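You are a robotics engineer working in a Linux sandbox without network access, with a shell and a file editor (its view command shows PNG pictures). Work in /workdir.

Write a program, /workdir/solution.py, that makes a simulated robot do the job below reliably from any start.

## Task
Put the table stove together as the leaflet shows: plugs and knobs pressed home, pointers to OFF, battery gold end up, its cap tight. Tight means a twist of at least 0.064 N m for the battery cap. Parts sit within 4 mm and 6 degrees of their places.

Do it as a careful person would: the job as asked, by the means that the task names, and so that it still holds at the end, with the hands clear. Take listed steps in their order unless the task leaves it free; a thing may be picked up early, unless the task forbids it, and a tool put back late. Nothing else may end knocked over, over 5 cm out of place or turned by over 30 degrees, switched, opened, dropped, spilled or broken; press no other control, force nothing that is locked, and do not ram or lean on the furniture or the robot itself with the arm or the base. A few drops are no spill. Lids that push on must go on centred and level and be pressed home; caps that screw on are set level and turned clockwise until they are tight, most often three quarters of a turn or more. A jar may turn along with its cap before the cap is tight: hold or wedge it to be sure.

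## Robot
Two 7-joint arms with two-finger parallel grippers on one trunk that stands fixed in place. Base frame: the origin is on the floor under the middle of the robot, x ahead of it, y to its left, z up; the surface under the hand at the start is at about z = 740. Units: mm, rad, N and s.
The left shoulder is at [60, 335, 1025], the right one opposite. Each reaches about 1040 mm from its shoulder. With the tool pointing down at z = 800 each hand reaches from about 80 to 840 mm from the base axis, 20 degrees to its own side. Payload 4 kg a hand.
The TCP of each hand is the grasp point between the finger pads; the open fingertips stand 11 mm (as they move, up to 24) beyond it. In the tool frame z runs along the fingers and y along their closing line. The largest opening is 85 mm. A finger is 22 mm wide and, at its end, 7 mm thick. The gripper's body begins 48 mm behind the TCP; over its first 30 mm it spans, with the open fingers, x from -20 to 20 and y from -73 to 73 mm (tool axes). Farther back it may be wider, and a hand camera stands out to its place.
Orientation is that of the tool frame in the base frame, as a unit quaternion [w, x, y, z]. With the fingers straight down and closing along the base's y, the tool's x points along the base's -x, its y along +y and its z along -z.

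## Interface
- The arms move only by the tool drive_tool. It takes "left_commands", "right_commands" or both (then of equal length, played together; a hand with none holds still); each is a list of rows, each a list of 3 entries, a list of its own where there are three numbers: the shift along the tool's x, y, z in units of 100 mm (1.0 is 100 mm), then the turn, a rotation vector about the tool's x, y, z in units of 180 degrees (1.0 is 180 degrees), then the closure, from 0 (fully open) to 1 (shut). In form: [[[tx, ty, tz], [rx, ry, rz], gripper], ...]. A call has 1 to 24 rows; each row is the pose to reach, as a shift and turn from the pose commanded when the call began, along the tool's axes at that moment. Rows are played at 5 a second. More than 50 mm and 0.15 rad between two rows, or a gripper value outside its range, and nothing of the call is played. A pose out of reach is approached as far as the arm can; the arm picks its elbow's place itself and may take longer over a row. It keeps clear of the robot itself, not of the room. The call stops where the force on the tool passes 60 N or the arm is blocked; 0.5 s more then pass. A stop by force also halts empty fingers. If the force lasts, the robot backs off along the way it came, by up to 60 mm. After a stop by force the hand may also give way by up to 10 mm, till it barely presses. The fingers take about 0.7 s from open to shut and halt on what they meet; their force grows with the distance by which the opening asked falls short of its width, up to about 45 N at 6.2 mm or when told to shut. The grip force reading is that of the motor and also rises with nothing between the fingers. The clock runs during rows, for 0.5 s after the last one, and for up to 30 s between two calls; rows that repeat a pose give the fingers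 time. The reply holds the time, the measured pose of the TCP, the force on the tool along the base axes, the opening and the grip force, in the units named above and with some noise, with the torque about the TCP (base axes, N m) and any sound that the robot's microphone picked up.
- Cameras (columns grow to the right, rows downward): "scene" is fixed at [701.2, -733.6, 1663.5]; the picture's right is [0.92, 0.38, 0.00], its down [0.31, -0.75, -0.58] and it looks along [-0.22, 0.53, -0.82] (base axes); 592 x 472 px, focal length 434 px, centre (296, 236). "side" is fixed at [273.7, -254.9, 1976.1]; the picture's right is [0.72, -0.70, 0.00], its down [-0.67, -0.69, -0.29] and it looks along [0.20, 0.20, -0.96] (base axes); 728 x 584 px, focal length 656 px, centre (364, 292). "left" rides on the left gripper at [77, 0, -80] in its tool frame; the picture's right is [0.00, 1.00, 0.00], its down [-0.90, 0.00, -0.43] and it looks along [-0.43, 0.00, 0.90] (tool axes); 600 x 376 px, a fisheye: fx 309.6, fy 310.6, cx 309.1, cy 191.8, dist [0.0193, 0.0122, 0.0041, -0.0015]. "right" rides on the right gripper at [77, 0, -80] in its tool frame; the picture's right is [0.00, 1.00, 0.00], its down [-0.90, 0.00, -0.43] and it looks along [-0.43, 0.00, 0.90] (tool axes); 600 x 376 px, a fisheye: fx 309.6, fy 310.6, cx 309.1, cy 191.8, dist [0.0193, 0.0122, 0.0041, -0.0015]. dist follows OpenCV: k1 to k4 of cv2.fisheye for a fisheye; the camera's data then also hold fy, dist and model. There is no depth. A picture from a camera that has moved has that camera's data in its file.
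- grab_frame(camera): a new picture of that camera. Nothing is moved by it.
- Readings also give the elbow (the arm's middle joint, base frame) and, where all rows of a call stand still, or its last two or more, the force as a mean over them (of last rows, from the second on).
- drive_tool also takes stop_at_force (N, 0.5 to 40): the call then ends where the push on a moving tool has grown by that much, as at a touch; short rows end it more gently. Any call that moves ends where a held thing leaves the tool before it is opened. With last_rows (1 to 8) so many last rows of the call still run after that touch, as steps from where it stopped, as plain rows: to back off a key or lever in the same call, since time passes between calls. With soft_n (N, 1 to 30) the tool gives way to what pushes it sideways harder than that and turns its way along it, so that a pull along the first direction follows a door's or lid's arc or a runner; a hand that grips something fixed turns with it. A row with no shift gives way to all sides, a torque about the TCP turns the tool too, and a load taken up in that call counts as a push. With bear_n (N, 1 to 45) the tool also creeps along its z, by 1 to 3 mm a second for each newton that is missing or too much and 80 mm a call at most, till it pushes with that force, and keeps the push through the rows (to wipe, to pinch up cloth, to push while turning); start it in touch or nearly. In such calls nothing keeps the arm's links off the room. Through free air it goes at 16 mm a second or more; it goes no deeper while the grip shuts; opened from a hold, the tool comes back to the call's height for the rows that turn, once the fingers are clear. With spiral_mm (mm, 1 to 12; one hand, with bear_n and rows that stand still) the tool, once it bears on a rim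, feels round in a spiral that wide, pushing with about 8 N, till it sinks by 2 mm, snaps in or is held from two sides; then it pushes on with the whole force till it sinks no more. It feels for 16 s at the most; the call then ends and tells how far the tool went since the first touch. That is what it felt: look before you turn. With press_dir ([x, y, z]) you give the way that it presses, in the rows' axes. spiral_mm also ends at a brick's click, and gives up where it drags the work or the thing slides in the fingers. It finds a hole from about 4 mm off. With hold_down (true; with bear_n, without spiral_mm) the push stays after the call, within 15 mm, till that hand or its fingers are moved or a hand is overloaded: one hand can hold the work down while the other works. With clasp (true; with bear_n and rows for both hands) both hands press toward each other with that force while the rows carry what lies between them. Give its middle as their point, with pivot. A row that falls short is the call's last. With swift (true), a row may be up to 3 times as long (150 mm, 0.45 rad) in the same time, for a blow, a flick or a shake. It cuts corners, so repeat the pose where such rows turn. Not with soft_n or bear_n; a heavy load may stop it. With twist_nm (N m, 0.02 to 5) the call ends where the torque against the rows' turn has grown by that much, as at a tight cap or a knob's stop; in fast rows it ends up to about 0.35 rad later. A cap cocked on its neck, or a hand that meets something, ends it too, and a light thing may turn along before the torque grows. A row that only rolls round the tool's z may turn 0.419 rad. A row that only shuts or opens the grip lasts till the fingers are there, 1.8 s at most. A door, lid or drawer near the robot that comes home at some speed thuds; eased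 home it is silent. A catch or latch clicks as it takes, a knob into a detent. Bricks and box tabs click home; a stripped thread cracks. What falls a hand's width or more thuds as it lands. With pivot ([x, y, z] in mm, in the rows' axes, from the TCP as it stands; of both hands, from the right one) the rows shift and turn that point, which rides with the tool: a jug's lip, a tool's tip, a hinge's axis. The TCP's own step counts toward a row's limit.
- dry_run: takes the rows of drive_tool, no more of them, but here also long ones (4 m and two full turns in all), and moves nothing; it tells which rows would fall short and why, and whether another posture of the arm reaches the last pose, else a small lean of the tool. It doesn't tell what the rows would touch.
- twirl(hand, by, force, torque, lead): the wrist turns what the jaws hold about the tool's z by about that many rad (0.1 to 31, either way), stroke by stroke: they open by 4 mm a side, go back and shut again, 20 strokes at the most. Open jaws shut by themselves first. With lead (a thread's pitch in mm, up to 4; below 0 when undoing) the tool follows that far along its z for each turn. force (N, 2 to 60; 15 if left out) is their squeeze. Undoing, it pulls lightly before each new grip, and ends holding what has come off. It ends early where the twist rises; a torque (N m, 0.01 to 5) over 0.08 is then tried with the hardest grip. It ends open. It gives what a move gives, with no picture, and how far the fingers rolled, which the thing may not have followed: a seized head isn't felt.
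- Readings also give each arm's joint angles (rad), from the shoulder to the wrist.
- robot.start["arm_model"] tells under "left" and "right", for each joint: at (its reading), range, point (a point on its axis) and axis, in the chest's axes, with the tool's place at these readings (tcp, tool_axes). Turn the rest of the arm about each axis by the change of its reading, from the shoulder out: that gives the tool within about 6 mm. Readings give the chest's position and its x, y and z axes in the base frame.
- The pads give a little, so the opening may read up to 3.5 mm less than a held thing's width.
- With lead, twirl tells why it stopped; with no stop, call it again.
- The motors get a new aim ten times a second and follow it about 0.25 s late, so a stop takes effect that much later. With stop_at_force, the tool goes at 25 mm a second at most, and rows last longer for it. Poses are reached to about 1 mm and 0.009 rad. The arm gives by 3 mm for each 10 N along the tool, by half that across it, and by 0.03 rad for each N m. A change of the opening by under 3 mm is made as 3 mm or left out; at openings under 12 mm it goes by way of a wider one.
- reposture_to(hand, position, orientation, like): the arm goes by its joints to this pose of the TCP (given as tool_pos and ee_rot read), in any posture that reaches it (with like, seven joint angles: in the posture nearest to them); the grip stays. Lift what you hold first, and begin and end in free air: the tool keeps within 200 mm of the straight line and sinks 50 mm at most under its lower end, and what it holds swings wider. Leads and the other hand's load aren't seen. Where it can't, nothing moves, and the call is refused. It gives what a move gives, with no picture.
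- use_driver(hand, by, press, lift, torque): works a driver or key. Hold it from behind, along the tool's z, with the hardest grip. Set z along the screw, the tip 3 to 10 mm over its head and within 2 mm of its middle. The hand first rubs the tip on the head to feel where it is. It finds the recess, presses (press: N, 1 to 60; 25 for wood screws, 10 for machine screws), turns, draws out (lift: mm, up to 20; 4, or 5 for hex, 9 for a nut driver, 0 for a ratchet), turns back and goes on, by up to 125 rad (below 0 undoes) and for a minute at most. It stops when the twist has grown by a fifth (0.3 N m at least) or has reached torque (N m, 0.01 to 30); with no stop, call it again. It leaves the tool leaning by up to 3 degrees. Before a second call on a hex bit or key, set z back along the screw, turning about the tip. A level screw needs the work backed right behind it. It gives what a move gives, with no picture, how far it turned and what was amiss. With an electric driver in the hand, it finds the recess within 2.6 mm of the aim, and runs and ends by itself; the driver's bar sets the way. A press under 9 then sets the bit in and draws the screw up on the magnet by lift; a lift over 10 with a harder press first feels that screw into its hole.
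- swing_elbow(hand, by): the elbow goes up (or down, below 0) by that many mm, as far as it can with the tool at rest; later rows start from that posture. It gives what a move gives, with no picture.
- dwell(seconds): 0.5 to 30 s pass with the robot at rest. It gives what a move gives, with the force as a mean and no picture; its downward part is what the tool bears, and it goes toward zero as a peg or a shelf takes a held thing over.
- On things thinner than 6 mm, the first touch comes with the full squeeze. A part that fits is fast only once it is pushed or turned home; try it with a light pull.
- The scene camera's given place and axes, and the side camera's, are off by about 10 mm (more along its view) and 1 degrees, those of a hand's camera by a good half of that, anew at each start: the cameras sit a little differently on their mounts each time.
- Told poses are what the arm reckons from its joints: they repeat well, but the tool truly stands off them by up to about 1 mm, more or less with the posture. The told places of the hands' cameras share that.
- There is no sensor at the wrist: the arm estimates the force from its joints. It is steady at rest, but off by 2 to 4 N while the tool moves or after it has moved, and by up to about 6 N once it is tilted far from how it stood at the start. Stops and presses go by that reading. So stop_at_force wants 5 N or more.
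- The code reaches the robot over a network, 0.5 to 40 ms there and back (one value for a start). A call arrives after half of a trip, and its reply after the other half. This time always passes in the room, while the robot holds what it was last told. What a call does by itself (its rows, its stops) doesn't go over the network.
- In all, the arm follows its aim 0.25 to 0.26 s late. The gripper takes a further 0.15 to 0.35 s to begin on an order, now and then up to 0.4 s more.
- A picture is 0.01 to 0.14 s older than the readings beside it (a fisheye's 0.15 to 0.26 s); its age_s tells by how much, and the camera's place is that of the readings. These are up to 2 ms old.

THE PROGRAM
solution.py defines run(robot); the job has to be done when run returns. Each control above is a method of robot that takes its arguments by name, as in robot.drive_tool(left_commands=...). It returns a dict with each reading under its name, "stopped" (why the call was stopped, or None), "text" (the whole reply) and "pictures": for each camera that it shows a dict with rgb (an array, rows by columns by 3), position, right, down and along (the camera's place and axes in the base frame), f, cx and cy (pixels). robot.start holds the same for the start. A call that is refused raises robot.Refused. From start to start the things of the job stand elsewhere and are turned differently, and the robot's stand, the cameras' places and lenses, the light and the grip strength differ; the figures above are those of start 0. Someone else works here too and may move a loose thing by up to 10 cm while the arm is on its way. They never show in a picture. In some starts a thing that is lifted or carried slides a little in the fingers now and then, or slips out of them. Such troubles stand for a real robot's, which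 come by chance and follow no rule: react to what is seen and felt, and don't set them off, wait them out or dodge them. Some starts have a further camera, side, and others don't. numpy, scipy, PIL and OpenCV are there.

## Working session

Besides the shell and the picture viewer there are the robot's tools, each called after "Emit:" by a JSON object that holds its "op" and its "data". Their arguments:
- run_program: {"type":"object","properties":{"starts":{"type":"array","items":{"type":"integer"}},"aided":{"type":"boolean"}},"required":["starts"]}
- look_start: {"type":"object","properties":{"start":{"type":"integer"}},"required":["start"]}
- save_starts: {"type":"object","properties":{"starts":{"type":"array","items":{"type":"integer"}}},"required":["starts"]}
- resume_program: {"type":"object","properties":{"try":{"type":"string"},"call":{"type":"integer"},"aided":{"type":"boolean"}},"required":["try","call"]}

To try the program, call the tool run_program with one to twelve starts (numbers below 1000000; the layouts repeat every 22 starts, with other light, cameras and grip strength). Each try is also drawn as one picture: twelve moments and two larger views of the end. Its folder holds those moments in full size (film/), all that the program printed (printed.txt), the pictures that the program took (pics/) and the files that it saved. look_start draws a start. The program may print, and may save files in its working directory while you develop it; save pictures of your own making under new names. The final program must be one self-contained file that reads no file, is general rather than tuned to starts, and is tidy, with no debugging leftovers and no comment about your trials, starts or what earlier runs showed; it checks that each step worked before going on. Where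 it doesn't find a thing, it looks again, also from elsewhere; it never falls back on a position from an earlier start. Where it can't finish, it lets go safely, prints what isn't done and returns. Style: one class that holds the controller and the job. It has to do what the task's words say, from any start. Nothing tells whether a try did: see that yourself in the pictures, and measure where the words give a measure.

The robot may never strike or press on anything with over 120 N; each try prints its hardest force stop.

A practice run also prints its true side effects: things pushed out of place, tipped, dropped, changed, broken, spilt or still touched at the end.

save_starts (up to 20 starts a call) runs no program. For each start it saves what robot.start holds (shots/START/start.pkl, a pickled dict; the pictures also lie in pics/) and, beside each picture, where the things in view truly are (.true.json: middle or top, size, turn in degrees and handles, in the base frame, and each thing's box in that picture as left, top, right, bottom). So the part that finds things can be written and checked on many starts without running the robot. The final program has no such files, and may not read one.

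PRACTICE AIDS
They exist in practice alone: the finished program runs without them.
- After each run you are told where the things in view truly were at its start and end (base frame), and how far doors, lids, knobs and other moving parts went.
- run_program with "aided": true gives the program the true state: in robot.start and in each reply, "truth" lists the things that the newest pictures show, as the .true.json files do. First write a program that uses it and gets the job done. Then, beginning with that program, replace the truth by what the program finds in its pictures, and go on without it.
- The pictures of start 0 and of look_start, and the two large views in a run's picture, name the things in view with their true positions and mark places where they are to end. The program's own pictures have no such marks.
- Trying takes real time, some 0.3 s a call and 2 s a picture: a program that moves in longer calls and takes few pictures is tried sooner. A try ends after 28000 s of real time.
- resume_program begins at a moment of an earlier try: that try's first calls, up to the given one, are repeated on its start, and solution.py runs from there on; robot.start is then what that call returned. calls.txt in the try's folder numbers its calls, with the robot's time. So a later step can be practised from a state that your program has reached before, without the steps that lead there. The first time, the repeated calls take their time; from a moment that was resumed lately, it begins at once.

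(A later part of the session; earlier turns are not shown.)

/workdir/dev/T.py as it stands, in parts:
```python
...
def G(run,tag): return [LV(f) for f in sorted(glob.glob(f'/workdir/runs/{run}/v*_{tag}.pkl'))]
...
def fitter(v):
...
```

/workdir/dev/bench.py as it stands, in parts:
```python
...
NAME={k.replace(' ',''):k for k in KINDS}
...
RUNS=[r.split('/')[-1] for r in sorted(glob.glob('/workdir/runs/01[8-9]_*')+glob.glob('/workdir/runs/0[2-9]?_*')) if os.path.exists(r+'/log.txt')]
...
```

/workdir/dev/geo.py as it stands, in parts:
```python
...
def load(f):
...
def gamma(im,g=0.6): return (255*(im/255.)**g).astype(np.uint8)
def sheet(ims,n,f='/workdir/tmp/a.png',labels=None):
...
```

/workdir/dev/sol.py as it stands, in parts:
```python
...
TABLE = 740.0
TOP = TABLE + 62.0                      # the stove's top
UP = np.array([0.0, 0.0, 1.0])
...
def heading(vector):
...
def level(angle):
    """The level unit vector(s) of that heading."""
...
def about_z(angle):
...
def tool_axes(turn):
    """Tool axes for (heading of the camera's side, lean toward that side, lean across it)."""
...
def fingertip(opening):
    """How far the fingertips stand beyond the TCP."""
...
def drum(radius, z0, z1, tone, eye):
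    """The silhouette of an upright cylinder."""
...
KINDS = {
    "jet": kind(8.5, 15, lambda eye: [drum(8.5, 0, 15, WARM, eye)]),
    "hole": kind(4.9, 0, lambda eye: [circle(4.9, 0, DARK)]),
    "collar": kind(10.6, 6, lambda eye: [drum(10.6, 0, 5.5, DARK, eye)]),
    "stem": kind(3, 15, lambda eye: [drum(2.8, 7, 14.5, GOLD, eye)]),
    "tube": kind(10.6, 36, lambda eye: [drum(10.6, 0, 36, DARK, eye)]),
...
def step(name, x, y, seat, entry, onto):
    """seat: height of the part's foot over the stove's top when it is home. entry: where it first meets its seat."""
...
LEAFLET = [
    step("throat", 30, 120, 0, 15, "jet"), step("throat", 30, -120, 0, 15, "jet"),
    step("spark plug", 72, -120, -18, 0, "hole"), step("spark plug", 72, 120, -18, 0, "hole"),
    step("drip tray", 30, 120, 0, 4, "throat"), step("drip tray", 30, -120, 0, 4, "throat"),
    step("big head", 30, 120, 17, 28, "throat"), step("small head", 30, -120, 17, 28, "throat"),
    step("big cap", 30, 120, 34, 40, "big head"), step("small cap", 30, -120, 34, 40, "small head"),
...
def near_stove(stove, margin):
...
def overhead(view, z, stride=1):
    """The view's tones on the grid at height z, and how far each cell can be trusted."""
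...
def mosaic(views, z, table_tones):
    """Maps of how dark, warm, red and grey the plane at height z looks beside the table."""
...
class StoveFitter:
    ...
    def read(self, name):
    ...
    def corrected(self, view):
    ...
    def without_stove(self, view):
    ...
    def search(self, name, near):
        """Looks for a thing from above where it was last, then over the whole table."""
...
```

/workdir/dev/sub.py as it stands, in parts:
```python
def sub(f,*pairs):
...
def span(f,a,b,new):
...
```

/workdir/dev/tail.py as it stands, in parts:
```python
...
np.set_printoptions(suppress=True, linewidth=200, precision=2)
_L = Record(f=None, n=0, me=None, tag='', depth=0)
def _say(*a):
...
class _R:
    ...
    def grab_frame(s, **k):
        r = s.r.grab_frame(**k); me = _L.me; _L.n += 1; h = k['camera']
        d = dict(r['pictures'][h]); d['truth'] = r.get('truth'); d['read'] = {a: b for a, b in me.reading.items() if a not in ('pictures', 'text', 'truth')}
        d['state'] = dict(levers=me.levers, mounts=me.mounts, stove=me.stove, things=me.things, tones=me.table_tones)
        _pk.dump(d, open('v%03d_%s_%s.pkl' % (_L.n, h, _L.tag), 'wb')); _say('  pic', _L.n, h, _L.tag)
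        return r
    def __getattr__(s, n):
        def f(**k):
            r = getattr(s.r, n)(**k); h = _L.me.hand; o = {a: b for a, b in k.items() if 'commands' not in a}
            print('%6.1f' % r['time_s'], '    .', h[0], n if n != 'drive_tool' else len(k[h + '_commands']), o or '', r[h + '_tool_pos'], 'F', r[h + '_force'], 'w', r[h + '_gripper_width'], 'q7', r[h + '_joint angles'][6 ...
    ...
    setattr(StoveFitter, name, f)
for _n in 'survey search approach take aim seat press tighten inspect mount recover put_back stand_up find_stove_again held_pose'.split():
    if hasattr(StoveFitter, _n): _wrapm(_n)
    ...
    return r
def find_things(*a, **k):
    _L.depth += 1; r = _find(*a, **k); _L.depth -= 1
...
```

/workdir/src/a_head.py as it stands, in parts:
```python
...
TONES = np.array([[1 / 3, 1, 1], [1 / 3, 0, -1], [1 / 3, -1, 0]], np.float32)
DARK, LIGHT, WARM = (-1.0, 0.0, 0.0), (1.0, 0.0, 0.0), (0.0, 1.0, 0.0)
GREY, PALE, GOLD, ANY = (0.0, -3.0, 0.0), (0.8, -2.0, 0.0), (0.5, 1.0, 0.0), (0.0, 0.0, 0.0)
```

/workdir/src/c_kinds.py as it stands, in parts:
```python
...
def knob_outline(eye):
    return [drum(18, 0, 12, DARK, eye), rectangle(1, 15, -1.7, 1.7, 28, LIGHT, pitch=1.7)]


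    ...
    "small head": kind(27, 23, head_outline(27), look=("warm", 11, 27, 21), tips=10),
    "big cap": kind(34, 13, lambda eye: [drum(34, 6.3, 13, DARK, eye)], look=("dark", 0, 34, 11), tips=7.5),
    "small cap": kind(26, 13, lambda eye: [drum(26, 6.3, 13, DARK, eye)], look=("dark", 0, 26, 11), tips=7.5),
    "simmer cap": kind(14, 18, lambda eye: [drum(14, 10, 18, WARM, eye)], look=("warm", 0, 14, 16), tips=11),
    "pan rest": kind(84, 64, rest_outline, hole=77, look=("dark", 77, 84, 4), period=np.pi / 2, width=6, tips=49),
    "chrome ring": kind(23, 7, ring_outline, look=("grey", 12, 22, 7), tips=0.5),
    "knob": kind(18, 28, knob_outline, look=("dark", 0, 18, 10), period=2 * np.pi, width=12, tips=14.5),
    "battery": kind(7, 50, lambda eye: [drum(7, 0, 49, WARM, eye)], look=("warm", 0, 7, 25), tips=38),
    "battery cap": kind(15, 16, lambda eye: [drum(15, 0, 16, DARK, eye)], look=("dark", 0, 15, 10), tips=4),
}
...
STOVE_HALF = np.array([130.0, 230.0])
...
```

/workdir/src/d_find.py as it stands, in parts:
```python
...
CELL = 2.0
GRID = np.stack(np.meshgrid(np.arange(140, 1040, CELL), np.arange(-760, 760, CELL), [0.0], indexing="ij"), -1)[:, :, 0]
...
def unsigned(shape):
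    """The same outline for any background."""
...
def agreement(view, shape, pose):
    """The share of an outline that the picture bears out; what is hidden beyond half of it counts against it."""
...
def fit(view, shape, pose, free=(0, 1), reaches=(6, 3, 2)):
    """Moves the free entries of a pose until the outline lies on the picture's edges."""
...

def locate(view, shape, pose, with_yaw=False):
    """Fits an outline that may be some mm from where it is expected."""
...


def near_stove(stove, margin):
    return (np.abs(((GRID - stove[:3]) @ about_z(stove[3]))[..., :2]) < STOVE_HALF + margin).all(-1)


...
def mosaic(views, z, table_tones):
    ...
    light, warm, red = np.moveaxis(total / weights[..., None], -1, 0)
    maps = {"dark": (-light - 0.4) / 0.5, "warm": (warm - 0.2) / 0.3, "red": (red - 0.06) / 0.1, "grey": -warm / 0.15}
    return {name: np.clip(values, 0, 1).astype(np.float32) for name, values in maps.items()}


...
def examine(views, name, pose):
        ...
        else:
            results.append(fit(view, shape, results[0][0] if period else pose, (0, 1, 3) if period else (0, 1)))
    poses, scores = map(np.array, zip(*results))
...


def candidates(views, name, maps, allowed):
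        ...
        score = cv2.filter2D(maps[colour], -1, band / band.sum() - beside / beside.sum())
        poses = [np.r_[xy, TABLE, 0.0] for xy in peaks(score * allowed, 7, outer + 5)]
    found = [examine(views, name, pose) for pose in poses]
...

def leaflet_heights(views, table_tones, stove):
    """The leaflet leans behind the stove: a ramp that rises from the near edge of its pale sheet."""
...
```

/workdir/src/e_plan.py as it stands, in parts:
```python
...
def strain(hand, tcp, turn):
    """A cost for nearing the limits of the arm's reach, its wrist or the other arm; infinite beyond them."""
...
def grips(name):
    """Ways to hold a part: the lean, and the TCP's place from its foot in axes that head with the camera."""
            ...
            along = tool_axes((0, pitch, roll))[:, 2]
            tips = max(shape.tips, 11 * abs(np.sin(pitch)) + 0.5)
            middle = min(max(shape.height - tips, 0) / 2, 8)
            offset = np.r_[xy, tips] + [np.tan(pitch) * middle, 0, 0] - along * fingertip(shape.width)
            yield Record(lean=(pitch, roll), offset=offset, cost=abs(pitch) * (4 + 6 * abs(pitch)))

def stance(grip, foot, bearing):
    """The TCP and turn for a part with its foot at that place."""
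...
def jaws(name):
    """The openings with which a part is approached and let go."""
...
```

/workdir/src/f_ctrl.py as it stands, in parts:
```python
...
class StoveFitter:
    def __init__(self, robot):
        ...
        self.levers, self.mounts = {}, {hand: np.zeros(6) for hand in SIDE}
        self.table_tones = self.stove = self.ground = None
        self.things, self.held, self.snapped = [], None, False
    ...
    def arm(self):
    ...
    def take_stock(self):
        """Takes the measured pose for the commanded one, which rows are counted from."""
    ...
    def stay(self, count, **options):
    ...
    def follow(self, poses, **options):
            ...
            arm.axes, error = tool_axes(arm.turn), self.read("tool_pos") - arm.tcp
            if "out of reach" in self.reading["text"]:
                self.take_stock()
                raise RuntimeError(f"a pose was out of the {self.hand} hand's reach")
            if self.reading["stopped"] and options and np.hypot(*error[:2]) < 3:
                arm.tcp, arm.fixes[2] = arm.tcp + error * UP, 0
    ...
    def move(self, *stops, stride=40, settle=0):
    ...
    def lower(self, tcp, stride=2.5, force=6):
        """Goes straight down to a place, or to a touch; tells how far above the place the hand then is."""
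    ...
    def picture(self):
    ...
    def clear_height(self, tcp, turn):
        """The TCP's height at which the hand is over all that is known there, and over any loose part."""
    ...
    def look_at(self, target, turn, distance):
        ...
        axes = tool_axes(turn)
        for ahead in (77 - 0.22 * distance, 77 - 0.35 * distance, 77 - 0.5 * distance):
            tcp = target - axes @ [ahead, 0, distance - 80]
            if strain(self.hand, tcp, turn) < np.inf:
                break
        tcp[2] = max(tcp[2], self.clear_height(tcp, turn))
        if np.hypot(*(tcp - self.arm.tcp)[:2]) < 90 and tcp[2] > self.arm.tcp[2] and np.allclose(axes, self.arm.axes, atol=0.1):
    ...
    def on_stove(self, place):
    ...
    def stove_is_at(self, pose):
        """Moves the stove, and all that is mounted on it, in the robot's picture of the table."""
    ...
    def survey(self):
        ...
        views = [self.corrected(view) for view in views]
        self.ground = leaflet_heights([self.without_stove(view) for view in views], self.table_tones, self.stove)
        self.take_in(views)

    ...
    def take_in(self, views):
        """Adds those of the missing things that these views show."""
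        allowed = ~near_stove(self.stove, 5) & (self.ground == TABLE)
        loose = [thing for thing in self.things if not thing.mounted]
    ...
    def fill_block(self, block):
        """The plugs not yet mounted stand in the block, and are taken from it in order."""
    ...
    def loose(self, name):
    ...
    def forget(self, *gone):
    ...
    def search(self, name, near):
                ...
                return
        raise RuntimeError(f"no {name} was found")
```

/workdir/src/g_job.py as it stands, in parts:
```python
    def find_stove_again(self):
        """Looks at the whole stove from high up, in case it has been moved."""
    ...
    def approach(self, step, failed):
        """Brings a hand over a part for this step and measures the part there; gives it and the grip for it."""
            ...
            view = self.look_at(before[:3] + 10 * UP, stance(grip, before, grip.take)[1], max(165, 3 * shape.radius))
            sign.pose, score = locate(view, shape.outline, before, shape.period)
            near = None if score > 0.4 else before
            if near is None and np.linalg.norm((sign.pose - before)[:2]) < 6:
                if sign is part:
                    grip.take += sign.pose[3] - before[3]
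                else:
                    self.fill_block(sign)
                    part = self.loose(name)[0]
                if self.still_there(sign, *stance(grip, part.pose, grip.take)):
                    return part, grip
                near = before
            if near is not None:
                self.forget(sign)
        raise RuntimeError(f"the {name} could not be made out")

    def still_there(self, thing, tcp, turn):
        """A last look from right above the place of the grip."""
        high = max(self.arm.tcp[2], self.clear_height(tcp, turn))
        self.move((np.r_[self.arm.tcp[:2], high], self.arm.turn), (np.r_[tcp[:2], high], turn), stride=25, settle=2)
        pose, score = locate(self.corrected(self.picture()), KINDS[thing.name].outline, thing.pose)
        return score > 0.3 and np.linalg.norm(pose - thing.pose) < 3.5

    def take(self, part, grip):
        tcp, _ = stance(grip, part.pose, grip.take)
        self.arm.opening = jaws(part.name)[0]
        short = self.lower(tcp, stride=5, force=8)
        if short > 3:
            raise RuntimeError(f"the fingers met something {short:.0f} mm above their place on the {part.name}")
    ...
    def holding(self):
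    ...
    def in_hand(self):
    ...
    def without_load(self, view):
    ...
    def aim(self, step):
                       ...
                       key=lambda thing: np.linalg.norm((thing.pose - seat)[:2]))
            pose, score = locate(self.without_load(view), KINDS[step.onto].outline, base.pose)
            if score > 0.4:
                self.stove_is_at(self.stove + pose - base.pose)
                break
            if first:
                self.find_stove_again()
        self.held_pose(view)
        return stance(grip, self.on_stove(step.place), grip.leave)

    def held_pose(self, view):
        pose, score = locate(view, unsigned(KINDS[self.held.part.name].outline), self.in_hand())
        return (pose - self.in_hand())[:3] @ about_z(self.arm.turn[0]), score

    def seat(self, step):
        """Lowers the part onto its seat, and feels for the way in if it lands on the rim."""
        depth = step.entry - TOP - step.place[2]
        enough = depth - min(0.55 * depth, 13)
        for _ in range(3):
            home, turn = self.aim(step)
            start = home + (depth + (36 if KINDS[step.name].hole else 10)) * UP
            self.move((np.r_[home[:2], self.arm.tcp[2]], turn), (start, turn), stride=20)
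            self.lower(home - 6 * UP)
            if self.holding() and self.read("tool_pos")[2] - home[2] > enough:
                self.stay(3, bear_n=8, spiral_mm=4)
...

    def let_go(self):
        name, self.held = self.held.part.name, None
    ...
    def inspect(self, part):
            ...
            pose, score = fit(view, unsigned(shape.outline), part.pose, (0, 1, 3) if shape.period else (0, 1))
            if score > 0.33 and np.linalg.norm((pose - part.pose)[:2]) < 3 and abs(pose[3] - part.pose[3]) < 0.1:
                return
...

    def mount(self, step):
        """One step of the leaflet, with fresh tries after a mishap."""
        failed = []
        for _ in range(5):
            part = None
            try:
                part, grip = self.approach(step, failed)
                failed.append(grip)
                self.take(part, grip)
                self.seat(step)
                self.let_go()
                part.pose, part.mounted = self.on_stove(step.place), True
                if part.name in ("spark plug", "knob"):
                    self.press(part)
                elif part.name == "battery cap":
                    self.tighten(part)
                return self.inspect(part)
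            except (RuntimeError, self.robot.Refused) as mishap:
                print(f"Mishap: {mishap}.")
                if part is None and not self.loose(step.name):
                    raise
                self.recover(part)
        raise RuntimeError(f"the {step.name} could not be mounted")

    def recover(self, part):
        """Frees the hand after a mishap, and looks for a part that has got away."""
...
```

```bash
cd /workdir/dev; awk '$1>=400 && $1<=450' ../runs/018_start0/log.txt | cut -c1-230 | grep -v ' pic \| > ' | head -24; cat > t9.py <<'E'
from T import *
ims=[]
for v in G('018_start0','*-simmercap')[:5]:
    print(v.name,[(t['name'][:9],t['centre'],t['tilt'],t.get('yaw')) for t in v.truth if any(k in t['name'] for k in('stove','big','simmer'))], v.state['stove'])
    ims.append(gamma(v.rgb[...,::-1].copy(),.7)[:,120:480])
sheet(ims,5)
E
python t9.py
```

```text
 401.3     . l 20  [644.4, 153.7, 835.7] F [1.5, -0.2, -1.2] w 41.6 q7 -0.11  
 401.3   fit approach-simmercap [683.58 144.23 740.     0.  ] d [-1.57  0.06  0.    0.  ] score 0.70
 403.3     . l 7  [682.2, 143.2, 835.3] F [2.0, 0.3, -1.7] w 41.6 q7 -0.093  
 403.3   fit approach-simmercap [684.54 144.2  740.     0.  ] d [ 0.96 -0.02  0.    0.  ] score 0.52
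 403.3 < approach simmer cap ({simmer cap [683.58 144.23 740.     0.  ] 0.89 False} {left (0 0.00) [ 0.   0.  34.7] 6.02 6.02 0.44})
 406.7     . l 14 {'stop_at_force': 8} [682.7, 143.6, 775.3] F [1.3, -1.0, -1.4] w 41.6 q7 -0.096  
 408.3     . l 2  [682.7, 143.5, 775.6] F [1.1, -0.9, -1.1] w 27.9 q7 -0.096  
 409.8     . l 5  [683.0, 143.3, 799.4] F [1.7, -0.5, -3.0] w 27.9 q7 -0.094  
 412.9     . l 13  [487.0, 204.1, 900.4] F [0.5, -0.5, -0.9] w 27.9 q7 -0.112  
 412.9   fit aim-simmercap [527.08 192.25 836.    -0.  ] d [ 0.59 -1.32  0.    0.  ] score 0.84
 412.9   fit held_pose- [489.11 203.55 864.8   -0.  ] d [ 2.11 -0.55  0.    0.  ] score 0.92
 412.9 < held_pose  ([2.18 0.01 0.  ] 0.92)
 412.9 < aim simmer cap ([527.08 192.25 874.6 ] [6.02 0.   0.  ])
 414.7     . l 6  [527.0, 192.0, 894.5] F [0.6, 0.6, -2.3] w 27.9 q7 -0.112  
 416.7     . l 12 {'stop_at_force': 6} [527.1, 192.1, 884.0] F [0.3, 0.9, -0.8] w 27.9 q7 -0.113 STOP stopped in row 7 (left hand): the force on the tool changed by as much as was asked 
 434.4     . l 3 {'bear_n': 8, 'spiral_mm': 4} [523.6, 195.9, 876.3] F [-1.9, -2.3, 8.4] w 27.9 q7 -0.127  the left tool went since the first touch: [-2.7, 3.7, -0.1]
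 436.2     . l 2  [523.8, 195.8, 876.3] F [0.3, -0.6, 0.0] w 37.6 q7 -0.127  
 437.3     . l 3  [523.0, 197.9, 889.2] F [0.2, 0.1, -1.7] w 37.6 q7 -0.127  
 439.5     . l 8  [484.7, 202.6, 927.4] F [2.4, -1.0, -0.7] w 37.6 q7 -0.119  
 439.5   fit inspect-simmercap [525.16 195.33 839.    -0.  ] d [-1.92  3.09  0.    0.  ] score 0.95
 442.7     . l 13  [521.7, 236.4, 926.9] F [1.7, 0.5, -0.2] w 37.6 q7 1.018  
 442.7   fit inspect-simmercap [526.19 196.14 839.    -0.  ] d [-0.9  3.9  0.   0. ] score 0.87
 442.7 !! inspect simmer cap RuntimeError('the simmer cap is not seen on its seat')
 443.9     . l 2  [521.7, 236.4, 926.9] F [1.6, 0.4, -0.3] w 47.7 q7 1.018  
v056_left_approach-simmercap [('table sto', [496.0, 60.0, 789.0], 0, -90.0), ('big burne', [527.0, 192.0, 831.0], 0, -175.0), ('big burne', [527.0, 192.0, 843.0], 0, -34.0), ('simmer ca', [685.0, 144.0, 749.0], 0, -131.0)] [496.48  73.57 802.    -0.  ]
v057_left_approach-simmercap [('table sto', [496.0, 60.0, 789.0], 0, -90.0), ('big burne', [527.0, 192.0, 831.0], 0, -175.0), ('big burne', [527.0, 192.0, 843.0], 0, -34.0), ('simmer ca', [685.0, 144.0, 749.0], 0, -131.0)] [496.48  73.57 802.    -0.  ]
v058_left_aim-simmercap [('table sto', [496.0, 60.0, 789.0], 0, -90.0), ('big burne', [527.0, 192.0, 831.0], 0, -175.0), ('big burne', [527.0, 192.0, 843.0], 0, -34.0), ('simmer ca', [489.0, 204.0, 874.0], 0, -131.0)] [496.48  73.57 802.    -0.  ]
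v059_left_inspect-simmercap [('table sto', [496.0, 60.0, 789.0], 0, -90.0), ('big burne', [526.0, 194.0, 831.0], 0, -166.0), ('big burne', [526.0, 195.0, 843.0], 0, -26.0), ('simmer ca', [526.0, 195.0, 850.0], 0, -129.0)] [497.06  72.25 802.    -0.  ]
v060_left_inspect-simmercap [('table sto', [496.0, 60.0, 789.0], 0, -90.0), ('big burne', [526.0, 194.0, 831.0], 0, -166.0), ('big burne', [526.0, 195.0, 843.0], 0, -26.0), ('simmer ca', [526.0, 195.0, 850.0], 0, -129.0)] [497.06  72.25 802.    -0.  ]
```

View /workdir/tmp/a.png

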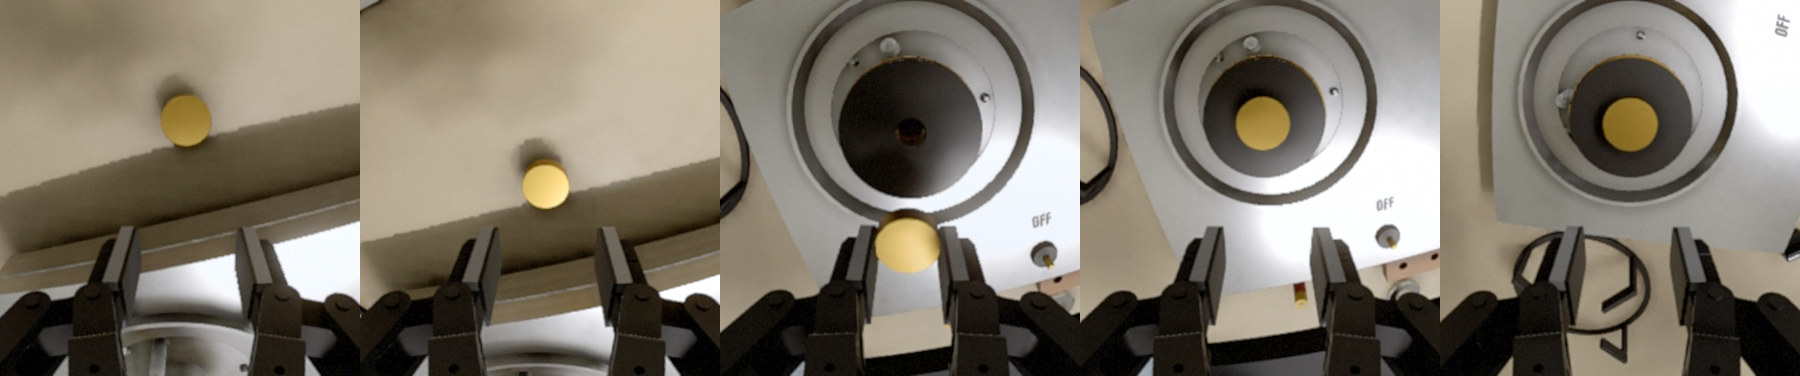

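```bash
cd /workdir/dev; cat > t10.py <<'E'
from bench import *
KEY={'throat':'throat','drip tray':'tray','big head':'big burner head','small head':'small burner head','big cap':'big burner cap','small cap':'small burner cap','simmer cap':'simmer','pan rest':'rest','chrome ring':'ring','battery':'battery','spark plug':'plug'}
R=collections.defaultdict(list)
for run in RUNS:
    L=open(f'/workdir/runs/{run}/log.txt').read().split('\n')
    for i,l in enumerate(L):
        m=re.search(r'pic (\d+) (\w+) (aim-(\w+))',l)
        if not m: continue
        n=NAME[m[4]]
        if n not in KEY: continue
        blk='\n'.join(L[i:i+7]); a=re.search(r'fit aim-\w+ \[(.*?)\] d \[(.*?)\] score (\S+)',blk); h=re.search(r'fit held_pose- \[(.*?)\] d \[(.*?)\] score (\S+)',blk)
        if not h: continue
        d=pickle.load(open('/workdir/runs/%s/v%03d_%s_%s.pkl'%(run,int(m[1]),m[2],m[3]),'rb'))
        if not d['truth']: continue
        f=lambda s:np.array(s.split(),float); base=f(a[1]); hp=f(h[1]); hd=f(h[2]); ex=hp-hd
        T=[t for t in d['truth'] if KEY[n] in t['name'] and np.linalg.norm(np.array(t['centre'][:2])-hp[:2])<12 and t['centre'][2]>hp[2]-3]
        st=[t for t in d['truth'] if t['name']=='table stove']
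        if not T or not st: continue
        S=np.array(st[0]['centre'][:2])+[0,12.5]; seat=min([S+s.place[:2] for s in LEAFLET if s.name==n],key=lambda q:np.linalg.norm(q-base[:2]))
        q=d['read'][m[2]+'_ee_rot']; az=heading(Rotation.from_quat([*q[1:],q[0]]).as_matrix()[:,0]); Z=about_z(az)[:2,:2]
        err=(np.array(T[0]['centre'][:2])-ex[:2])+(base[:2]-seat)
        R[n].append(np.r_[err@Z,(err-hd[:2])@Z,(np.array(T[0]['centre'][:2])-ex[:2])@Z,T[0]['centre'][2]-ex[2]-KINDS[n].height/2,T[0]['tilt'],float(h[3])])
np.set_printoptions(precision=1)
print('err_raw xy, err_corr xy, true in-hand xyz, tilt, score')
for n,r in R.items():
    r=np.array(r); print('%-12s'%n,len(r),'mean',r.mean(0),'sd',r.std(0)[:8],'max',abs(r).max(0)[:8])
E
python t10.py
```

```text
err_raw xy, err_corr xy, true in-hand xyz, tilt, score
throat       24 mean [0.2 0.1 0.4 0.1 0.2 0.  0.  0.  0.7] sd [0.9 0.6 0.8 0.6 0.6 0.4 0.3 0. ] max [2.7 2.  2.5 1.8 1.5 0.7 0.8 0. ]
spark plug   12 mean [ 0.3 -0.  -0.4  0.  -0.   0.   0.   0.8  0.7] sd [1.1 0.6 1.5 0.7 0.6 0.4 0.4 0.4] max [3.4 0.9 3.  1.3 1.5 0.9 1.1 1. ]
drip tray    24 mean [ 0.6  0.3  0.4 -0.2  0.4  0.3 -0.8  0.6  0.4] sd [2.2 1.6 1.  0.7 2.2 1.6 1.  0.9] max [3.9 2.7 3.8 1.6 4.4 2.7 5.  4. ]
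big head     12 mean [ 0.3 -0.   0.6 -0.1 -0.1 -0.1  0.2  0.3  0.7] sd [1.2 0.6 1.  0.6 0.8 0.4 0.3 0.5] max [2.5 1.3 3.2 1.3 1.6 1.1 0.7 1. ]
small head   12 mean [ 0.1 -0.3  0.1 -0.4  0.3 -0.2 -0.1  0.1  0.7] sd [1.1 0.5 0.8 0.5 0.6 0.6 0.4 0.3] max [2.  0.9 1.7 1.1 1.1 1.6 0.7 1. ]
big cap      13 mean [ 0.4 -0.1  0.8 -0.3  0.3 -0.2 -0.1 41.9  0.6] sd [ 1.5  0.7  1.4  0.8  0.9  0.4  0.5 75.6] max [  2.3   1.7   2.7   1.7   2.    0.8   1.  180. ]
small cap    10 mean [ 0.2 -0.4  0.5 -0.4 -0.2  0.1 -0.1  0.3  0.7] sd [1.1 1.  0.8 0.9 0.3 0.4 0.3 0.5] max [1.8 2.3 1.9 2.2 0.8 0.7 0.7 1. ]
simmer cap   10 mean [ 0.1 -0.1 -0.1 -0.1 -0.3 -0.   0.1  0.2  0.9] sd [1.4 1.4 0.9 1.3 1.  0.5 0.3 0.4] max [3.1 3.5 1.6 3.5 2.  1.3 0.6 1. ]
pan rest     18 mean [ 0.2 -0.3 -0.  -0.3 -0.3 -0.1 -0.2  0.3  0.5] sd [1.5 1.3 1.4 1.1 0.8 0.4 1.1 1.2] max [3.4 2.4 2.9 2.1 1.8 0.9 4.4 5. ]
chrome ring  18 mean [ 0.1  0.1  0.4  0.2 -0.1 -0.1  0.   0.   0.9] sd [1.2 0.9 0.7 0.9 0.8 0.5 0.4 0. ] max [2.7 2.7 1.9 2.6 1.6 1.4 1.  0. ]
battery      9 mean [-0.2  0.3  0.5  0.2  0.1  0.1  0.1  0.8  0.9] sd [1.1 1.4 0.9 1.4 0.9 0.5 0.4 0.4] max [2.6 2.8 2.3 3.  1.5 0.7 0.9 1. ]
```

```bash
cd /workdir/dev; cat sub.py; cat > t11.py <<'E'
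from bench import *
ims=[]
for run in RUNS[:12]:
    me=fitter(G(run,'aim-throat')[0]); S=[me.without_stove(me.corrected(v)) for v in G(run,'survey-')]
    total,w=0,1e-6
    for v in S:
        t,k=overhead(v,TABLE+9); total=total+(t-me.table_tones[v.hand])*k[...,None]; w=w+k
    light,warm,red=np.moveaxis(total/w[...,None],-1,0)
    dark=np.clip((-light-1.5*warm-0.6)/0.6,0,1); grey=np.clip(-warm/.15,0,1)
    im=(np.stack([grey,dark,dark],-1)*255).astype(np.uint8)[::-1,::-1]; ims.append(cv2.resize(im,None,fx=.6,fy=.6,interpolation=cv2.INTER_AREA))
sheet(ims,4)
E
python t11.py
```

```text
def sub(f,*pairs):
    f=f if f.startswith('/') else '/workdir/src/'+f
    s=open(f).read()
    for a,b in pairs:
        assert a in s,(f,a); s=s.replace(a,b)
    open(f,'w').write(s)
def span(f,a,b,new):
    f='/workdir/src/'+f; s=open(f).read(); i=s.index(a); j=s.index(b,i) if b else len(s); open(f,'w').write(s[:i]+new+s[j:])
```

View /workdir/tmp/a.png

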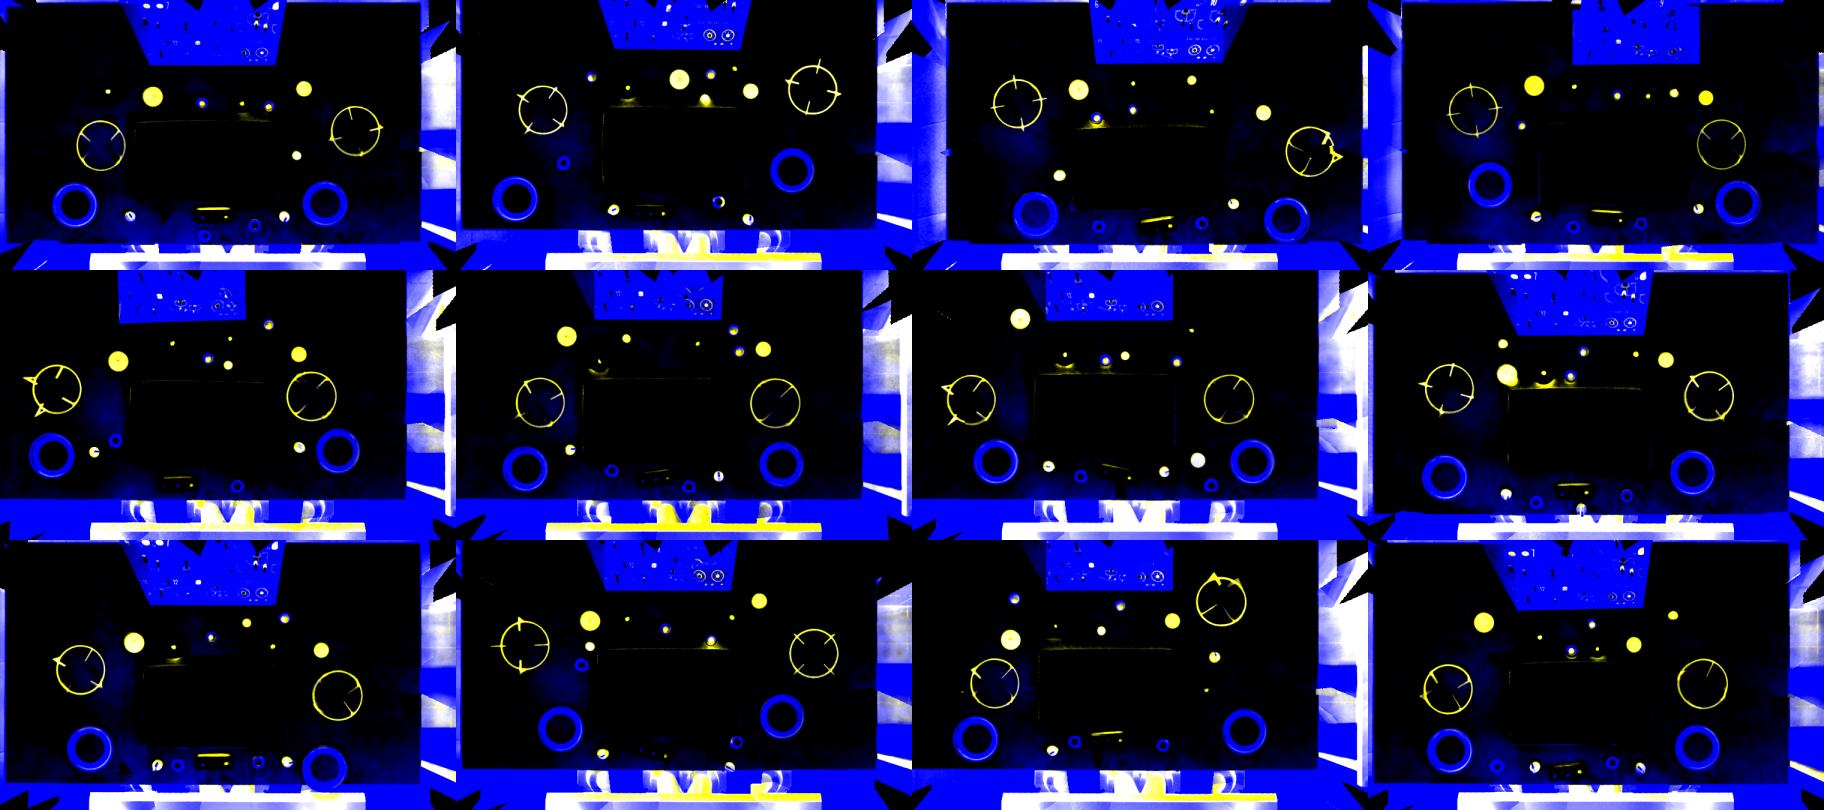

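```bash
cd /workdir/dev; cat > ed.py <<'E'
from sub import *
sub('a_head.py',("DARK, LIGHT, WARM = (-1.0, 0.0, 0.0), (1.0, 0.0, 0.0), (0.0, 1.0, 0.0)","DARK, BLACK, LIGHT, WARM = (-1.0, 0.0, 0.0), (-1.0, -1.2, 0.0), (1.0, 0.0, 0.0), (0.0, 1.0, 0.0)"))
sub('c_kinds.py',("drum(34, 6.3, 13, DARK","drum(34, 6.3, 13, BLACK"),("drum(26, 6.3, 13, DARK","drum(26, 6.3, 13, BLACK"),("drum(15, 0, 16, DARK","drum(15, 0, 16, BLACK"),("drum(18, 0, 12, DARK","drum(18, 0, 12, BLACK"),("tips=0.5)","tips=-0.5)"))
span('d_find.py','def locate(','def near_stove','''def locate(view, shape, pose, with_yaw=False, reaches=(9, 5, 3, 2)):
    """Fits an outline that may be some mm from where it is expected, by its tones and by any edge."""
    both, results = (shape, unsigned(shape)), []
    for by in both:
        fitted, _ = fit(view, by, pose, (0, 1, 3) if with_yaw else (0, 1), reaches)
        results.append((fitted, [agreement(view, judge, fitted) for judge in both]))
    fitted, scores = max(results, key=lambda result: sum(result[1]))
    return fitted, max(scores)


''')
sub('d_find.py',('''    maps = {"dark": (-light - 0.4) / 0.5, "warm": (warm - 0.2) / 0.3, "red": (red - 0.06) / 0.1, "grey": -warm / 0.15}''','''    maps = {"dark": (-light - 1.5 * warm - 0.6) / 0.6, "warm": (warm - 0.2) / 0.3,
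            "red": (red - 0.06) / 0.1, "grey": -warm / 0.15}'''),("score * allowed, 7,","score * allowed, 9,"),
('''            results.append(fit(view, shape, results[0][0] if period else pose, (0, 1, 3) if period else (0, 1)))''','''            results.append(fit(view, shape, results[0][0] if period else pose, (0, 1, 3) if period else (0, 1)))'''))
span('d_find.py','def leaflet_heights',None,'''def table_top(grey):
    """The cells of the table, which is warmer in tone than the floor round it."""
    bare = grey < 0.5
    rows = bare[:, np.abs(GRID[0, :, 1]) < 550].mean(1) > 0.3
    columns = bare[np.abs(GRID[:, 0, 0] - 620) < 280].mean(0) > 0.4
    return cv2.dilate(np.outer(rows, columns).astype(np.uint8), np.ones((9, 9))) > 0


def leaflet_heights(grey, stove):
    """The leaflet leans behind the stove: a ramp that rises from the near edge of its pale sheet."""
    offset = GRID - stove[:3]
    behind = (offset[..., 0] > STOVE_HALF[0] + 70) & (np.abs(offset[..., 1]) < 480)
    pale = ((cv2.blur(grey, (3, 3)) > 0.5) & behind).astype(np.uint8)
    sheet = cv2.morphologyEx(pale, cv2.MORPH_CLOSE, np.ones((1, 15)))
    sheet = cv2.morphologyEx(sheet, cv2.MORPH_OPEN, np.ones((3, 90)))
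    return TABLE + np.minimum(2.0 * CELL * np.maximum.accumulate(sheet, 0).cumsum(0), 300)
''')
sub('e_plan.py',('''            tips = max(shape.tips, 11 * abs(np.sin(pitch)) + 0.5)
            middle = min(max(shape.height - tips, 0) / 2, 8)
            offset = np.r_[xy, tips] + [np.tan(pitch) * middle, 0, 0] - along * fingertip(shape.width)
''','''            tips = max(shape.tips, 11 * abs(np.sin(pitch)) - 0.5)
            middle = min(max(shape.height - tips, 0) / 2, 8)
            ahead = np.tan(pitch) * middle - (np.clip((tips - shape.tips) / np.tan(pitch), -7, 7) if pitch else 0)
            offset = np.r_[xy, tips] + [ahead, 0, 0] - along * fingertip(shape.width)
'''))
E
python ed.py; python - <<'E'
from T import *
for g in list(grips('chrome ring'))[:7]:
    A=tool_axes((0,*g.lean)); c=g.offset+A[:,2]*fingertip(46); print(g.lean,c-11*A[:,0],c+11*A[:,0],A[:,2])
E
```

```text
(0, 0.0) [-11.    0.   -0.5] [11.   0.  -0.5] [ 0.  0. -1.]
(0.1, 0.0) [-17.62   0.    -0.5 ] [4.27 0.   1.7 ] [ 0.1  0.  -1. ]
(-0.1, 0.0) [-4.27  0.    1.7 ] [17.62  0.   -0.5 ] [-0.1  0.  -1. ]
(0.2, 0.0) [-17.24   0.    -0.5 ] [4.32 0.   3.87] [ 0.2   0.   -0.98]
(-0.2, 0.0) [-4.32  0.    3.87] [17.24  0.   -0.5 ] [-0.2   0.   -0.98]
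(0.3, 0.0) [-16.85   0.    -0.5 ] [4.17 0.   6.  ] [ 0.3   0.   -0.96]
(-0.3, 0.0) [-4.17  0.    6.  ] [16.85  0.   -0.5 ] [-0.3   0.   -0.96]
```

```bash
cd /workdir/dev; cat > ed.py <<'E'
from sub import *
sub('e_plan.py',("middle - (np.clip(","middle + (np.clip("))
sub('f_ctrl.py',('''            if "out of reach" in self.reading["text"]:
                self.take_stock()
                raise RuntimeError(f"a pose was out of the {self.hand} hand's reach")
            if self.reading["stopped"] and options''','''            if "out of reach" in self.reading["text"]:
                self.take_stock()
            elif self.reading["stopped"] and options'''),
("self.table_tones = self.stove = self.ground = None","self.table_tones = self.stove = self.table = self.ground = None"),
('''        self.ground = leaflet_heights([self.without_stove(view) for view in views], self.table_tones, self.stove)
''','''        grey = mosaic([self.without_stove(view) for view in views], TABLE, self.table_tones)["grey"]
        self.table, self.ground = table_top(grey), leaflet_heights(grey, self.stove)
'''),
("allowed = ~near_stove(self.stove, 5) & (self.ground == TABLE)","allowed = self.table & ~near_stove(self.stove, 5) & (self.ground == TABLE)"),
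('''        for ahead in (77 - 0.22 * distance, 77 - 0.35 * distance, 77 - 0.5 * distance):
            tcp = target - axes @ [ahead, 0, distance - 80]
            if strain(self.hand, tcp, turn) < np.inf:
                break
''','''        places = [target - axes @ [77 - slant * far, 0, far - 80]
                  for far in np.linspace(distance, 150, 4) for slant in (0.22, 0.35, 0.5, 0.7)]
        tcp = next((place for place in places if strain(self.hand, place, turn) < np.inf), places[0])
'''))
span('g_job.py','''            sign.pose, score = locate(view''','    def take(self','''            sign.pose, score = locate(view, shape.outline, before, shape.period)
            near = None if score > 0.45 else before
            if near is None and np.linalg.norm((sign.pose - before)[:2]) < 6:
                if sign is part:
                    grip.take += sign.pose[3] - before[3]
                else:
                    self.fill_block(sign)
                    part = self.loose(name)[0]
                if self.still_there(sign, part, grip):
                    return part, grip
                near = before
            if near is not None:
                self.forget(sign)
        raise RuntimeError(f"the {name} could not be made out")

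    def still_there(self, sign, part, grip):
        """A last look, at the part or at what it stands in, with the fingertips just over it."""
        tcp, turn = stance(grip, part.pose, grip.take)
        high = max(self.arm.tcp[2], self.clear_height(tcp, turn))
        self.move((np.r_[self.arm.tcp[:2], high], self.arm.turn), (np.r_[tcp[:2], high], turn), stride=25)
        self.arm.opening = jaws(part.name)[0]
        self.lower(tcp + (KINDS[part.name].height - KINDS[part.name].tips + 5) * UP, stride=5, force=8)
        self.move((self.arm.tcp, turn))
        pose, score = locate(self.corrected(self.picture()), KINDS[sign.name].outline, sign.pose)
        return score > 0.3 and np.linalg.norm(pose - sign.pose) < 3.5

''')
span('g_job.py','''            pose, score = locate(self.without_load''','    def seat(self','''            pose, score = locate(self.without_load(view), KINDS[step.onto].outline, base.pose)
            offset = (pose - base.pose) * (score > 0.35)
            if score > 0.35 or not first:
                break
            self.find_stove_again()
        if base.pose[2] == TOP or np.linalg.norm(offset) > 5:   # parts higher up have play of their own
            self.stove_is_at(self.stove + offset)
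        elif shape.hole:
            offset /= 2
        return stance(grip, seat + offset - self.held_offset(view), grip.leave)

    def held_offset(self, view):
        """How far the held part is seen to be off its place in the hand. The jaws centre all but the wide rings."""
        shape = KINDS[self.held.part.name]
        pose, score = locate(view, shape.outline, self.in_hand())
        offset, ahead = pose - self.in_hand(), np.r_[level(self.arm.turn[0]), 0]
        if self.held.part.name != "drip tray":
            offset = ahead * (offset @ ahead)
        doubt = 3.5 if self.held.part.name == "spark plug" else 1.2
        return offset * (score > 0.25) * (offset @ offset) / (offset @ offset + doubt ** 2)

''')
span('g_job.py','''            if self.holding() and self.read("tool_pos")[2] - home[2] > enough:''','    def let_go','''            on_rim = self.read("tool_pos")[2] - home[2] > enough
            if self.holding() and on_rim:
                self.stay(3, bear_n=8, spiral_mm=4)
                self.take_stock()
            if not self.holding():
                raise RuntimeError(f"the {step.name} slipped out of the fingers")
            if self.read("tool_pos")[2] - home[2] <= enough:
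                if on_rim and KINDS[step.onto].look:        # feeling about drags a loose base aside: ease it back
                    self.move((self.arm.tcp + (home - self.arm.tcp) * [0.5, 0.5, 0], turn), settle=1)
                return
        raise RuntimeError(f"the {step.name} did not go onto its seat")

''')
sub('g_job.py',("np.linalg.norm((pose - part.pose)[:2]) < 3 and","np.linalg.norm((pose - part.pose)[:2]) < 4.8 and"))
span('g_job.py','    def mount(self','    def recover','''    def mount(self, step):
        """One step of the leaflet, with fresh tries after a mishap."""
        failed, part = [], None
        for attempt in range(7):
            try:
                if attempt:
                    self.recover(part)
                part, grip = self.approach(step, failed)
                failed.append(grip)
                self.take(part, grip)
                self.seat(step)
                self.let_go()
                part.pose, part.mounted = self.on_stove(step.place), True
                if part.name in ("spark plug", "knob"):
                    self.press(part)
                elif part.name == "battery cap":
                    self.tighten(part)
                return self.inspect(part)
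            except (RuntimeError, self.robot.Refused) as mishap:
                print(f"Mishap: {mishap}.")
        raise RuntimeError(f"the {step.name} could not be mounted")

''')
sub('g_job.py',('''        except (RuntimeError, self.robot.Refused) as mishap:
            print(f"Stopped''','''        except (RuntimeError, LookupError, self.robot.Refused) as mishap:
            print(f"Stopped'''))
sub('f_ctrl.py',('raise RuntimeError(f"no {name} was found")','raise LookupError(f"no {name} was found")'))
sub('/workdir/dev/tail.py',("find_stove_again held_pose","find_stove_again held_offset"),
("tones=me.table_tones)","tones=me.table_tones, held=me.held, ground=None if me.ground is None else me.ground.astype(np.int16), table=me.table, call=_L.calls)"),
("depth=0)","depth=0, calls=0)"),("_L.n += 1; h","_L.n += 1; _L.calls += 1; h"),("r = getattr(s.r, n)(**k); h","_L.calls += 1; r = getattr(s.r, n)(**k); h"),
("def find_things(*a","""_locate = locate
def locate(view, shape, pose, *a, **k):
    _L.depth += 1; r = _locate(view, shape, pose, *a, **k); _L.depth -= 1
    if not _L.depth and _L.f: _say('  fit', _L.tag, r[0], 'd', r[0] - pose, 'score %.2f' % r[1])
    return r
def find_things(*a"""))
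E
python ed.py; cat sumlog.py; cat > t12.py <<'E'
from bench import *
from multiprocessing import Pool
def one(run):
    me=fitter(G(run,'aim-throat')[0]); S=[me.without_stove(me.corrected(v)) for v in G(run,'survey-')]
    grey=mosaic(S,TABLE,me.table_tones)['grey']; allowed=table_top(grey)&~near_stove(me.stove,5)&(leaflet_heights(grey,me.stove)==TABLE)
    names=['block']+[s.name for s in LEAFLET if s.name!='spark plug']
    F=find_things(S,me.table_tones,names,[],allowed)
    for f in F: names.remove(f.name)
    old=[t for t in me.things if not t.mounted]
    diff=[(f.name,f.pose.round()) for f in F if not any(t.name==f.name and np.linalg.norm((t.pose-f.pose)[:2])<4 for t in old)]
    return run,names,diff,[(f.name,round(f.score,2)) for f in sorted(F,key=lambda f:f.score)[:3]]
for r in Pool(6).map(one,[r for r in RUNS if r.startswith(tuple(sys.argv[1:]))]): print(*r)
E
python t12.py 018 | sed 's/np.float64//g'; df -h /workdir | tail -1; head -5 ../runs/018_start3/calls.txt
```

```text
import sys,re,glob
ALL='-a' in sys.argv
def out(r):
    h=[abs(float(x)) for x in re.findall(r'H\((\S+?),',r)]
    if ALL or re.search(r'!!|SEARCH|SPIRAL|STOVE|thud|crack|\[stop',r) or max(h+[0])>(4.5 if 'tray' in r else 2.5): print(r)
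for d in [a for a in sys.argv[1:] if a[0]!='-']:
    print('==',d); row=None
    for l in open(d+'/log.txt'):
        m=re.search(r'> mount (.*)',l)
        if m:
            if row: out(row)
            row='%4.0f %-11s'%(float(l.split()[0]),m[1][:11])
        if row is None: continue
        m=re.search(r'fit (\w+)-\S* \[.*\] d \[(.*)\] score (.*)',l)
        if m and m[1]!='held_pose': v=list(map(float,m[2].split())); row+=' %s(%.1f,%.1f%s)%s'%(m[1][:2],v[0],v[1],',%.1f'%v[2] if v[2] else '',m[3][1:] if m[3][0]=='0' else '1')
        m=re.search(r'< approach.*\{(left|right) \((\S+)',l)
        if m: row+=' '+m[1][0].upper()+m[2][:4]
        m=re.search(r'< held_pose +\(\[(.*)\] (.*)\)',l)
        if m: v=list(map(float,m[1].split())); row+=' H(%.1f,%.1f)%s'%(v[0],v[1],m[2][1:])
        if '> find_stove' in l: row+=' STOVE'
        if 'spiral_mm' in l: row+=' SPIRAL'
        if 'heard' in l: row+=' <'+l.split('heard:')[1].split('|')[0].strip()[:25]+'>'
        if '!!' in l: row+=' '+l[7:150].strip()
        if '> search' in l: row+=' SEARCH'
        if '< press' in l and 'False' in l: row+=' NOSNAP'
        if 'STOP' in l and 'stop_at' not in l and 'spiral' not in l: row+=' ['+l.split('STOP')[1][:50].strip()+']'
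    out(row)
018_start0 [] [] [('throat', (0.68)), ('throat', (0.78)), ('pan rest', (0.78))]
018_start1 [] [('battery cap', array([710., -72., 740.,   0.]))] [('throat', (0.64)), ('chrome ring', (0.7)), ('throat', (0.76))]
018_start10 [] [] [('throat', (0.72)), ('throat', (0.76)), ('pan rest', (0.83))]
018_start11 [] [] [('throat', (0.76)), ('throat', (0.76)), ('pan rest', (0.81))]
018_start17 [] [] [('throat', (0.64)), ('throat', (0.77)), ('drip tray', (0.8))]
018_start2 [] [] [('throat', (0.75)), ('drip tray', (0.76)), ('pan rest', (0.79))]
018_start3 [] [] [('throat', (0.73)), ('pan rest', (0.76)), ('pan rest', (0.77))]
018_start4 [] [('big cap', array([690., 295., 740.,   0.]))] [('throat', (0.67)), ('throat', (0.68)), ('pan rest', (0.79))]
018_start5 [] [] [('throat', (0.75)), ('drip tray', (0.78)), ('pan rest', (0.81))]
018_start6 [] [('throat', array([742.,  60., 740.,   0.]))] [('throat', (0.75)), ('throat', (0.82)), ('pan rest', (0.83))]
018_start8 [] [] [('throat', (0.61)), ('throat', (0.68)), ('drip tray', (0.75))]
018_start9 [] [] [('small head', (0.7)), ('throat', (0.75)), ('throat', (0.79))]
/dev/vda        252G  3.4G   78G   5% /
1 3.8 s drive_tool
2 7.5 s drive_tool
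3 7.5 s grab_frame
4 10.4 s drive_tool
5 10.5 s grab_frame
```

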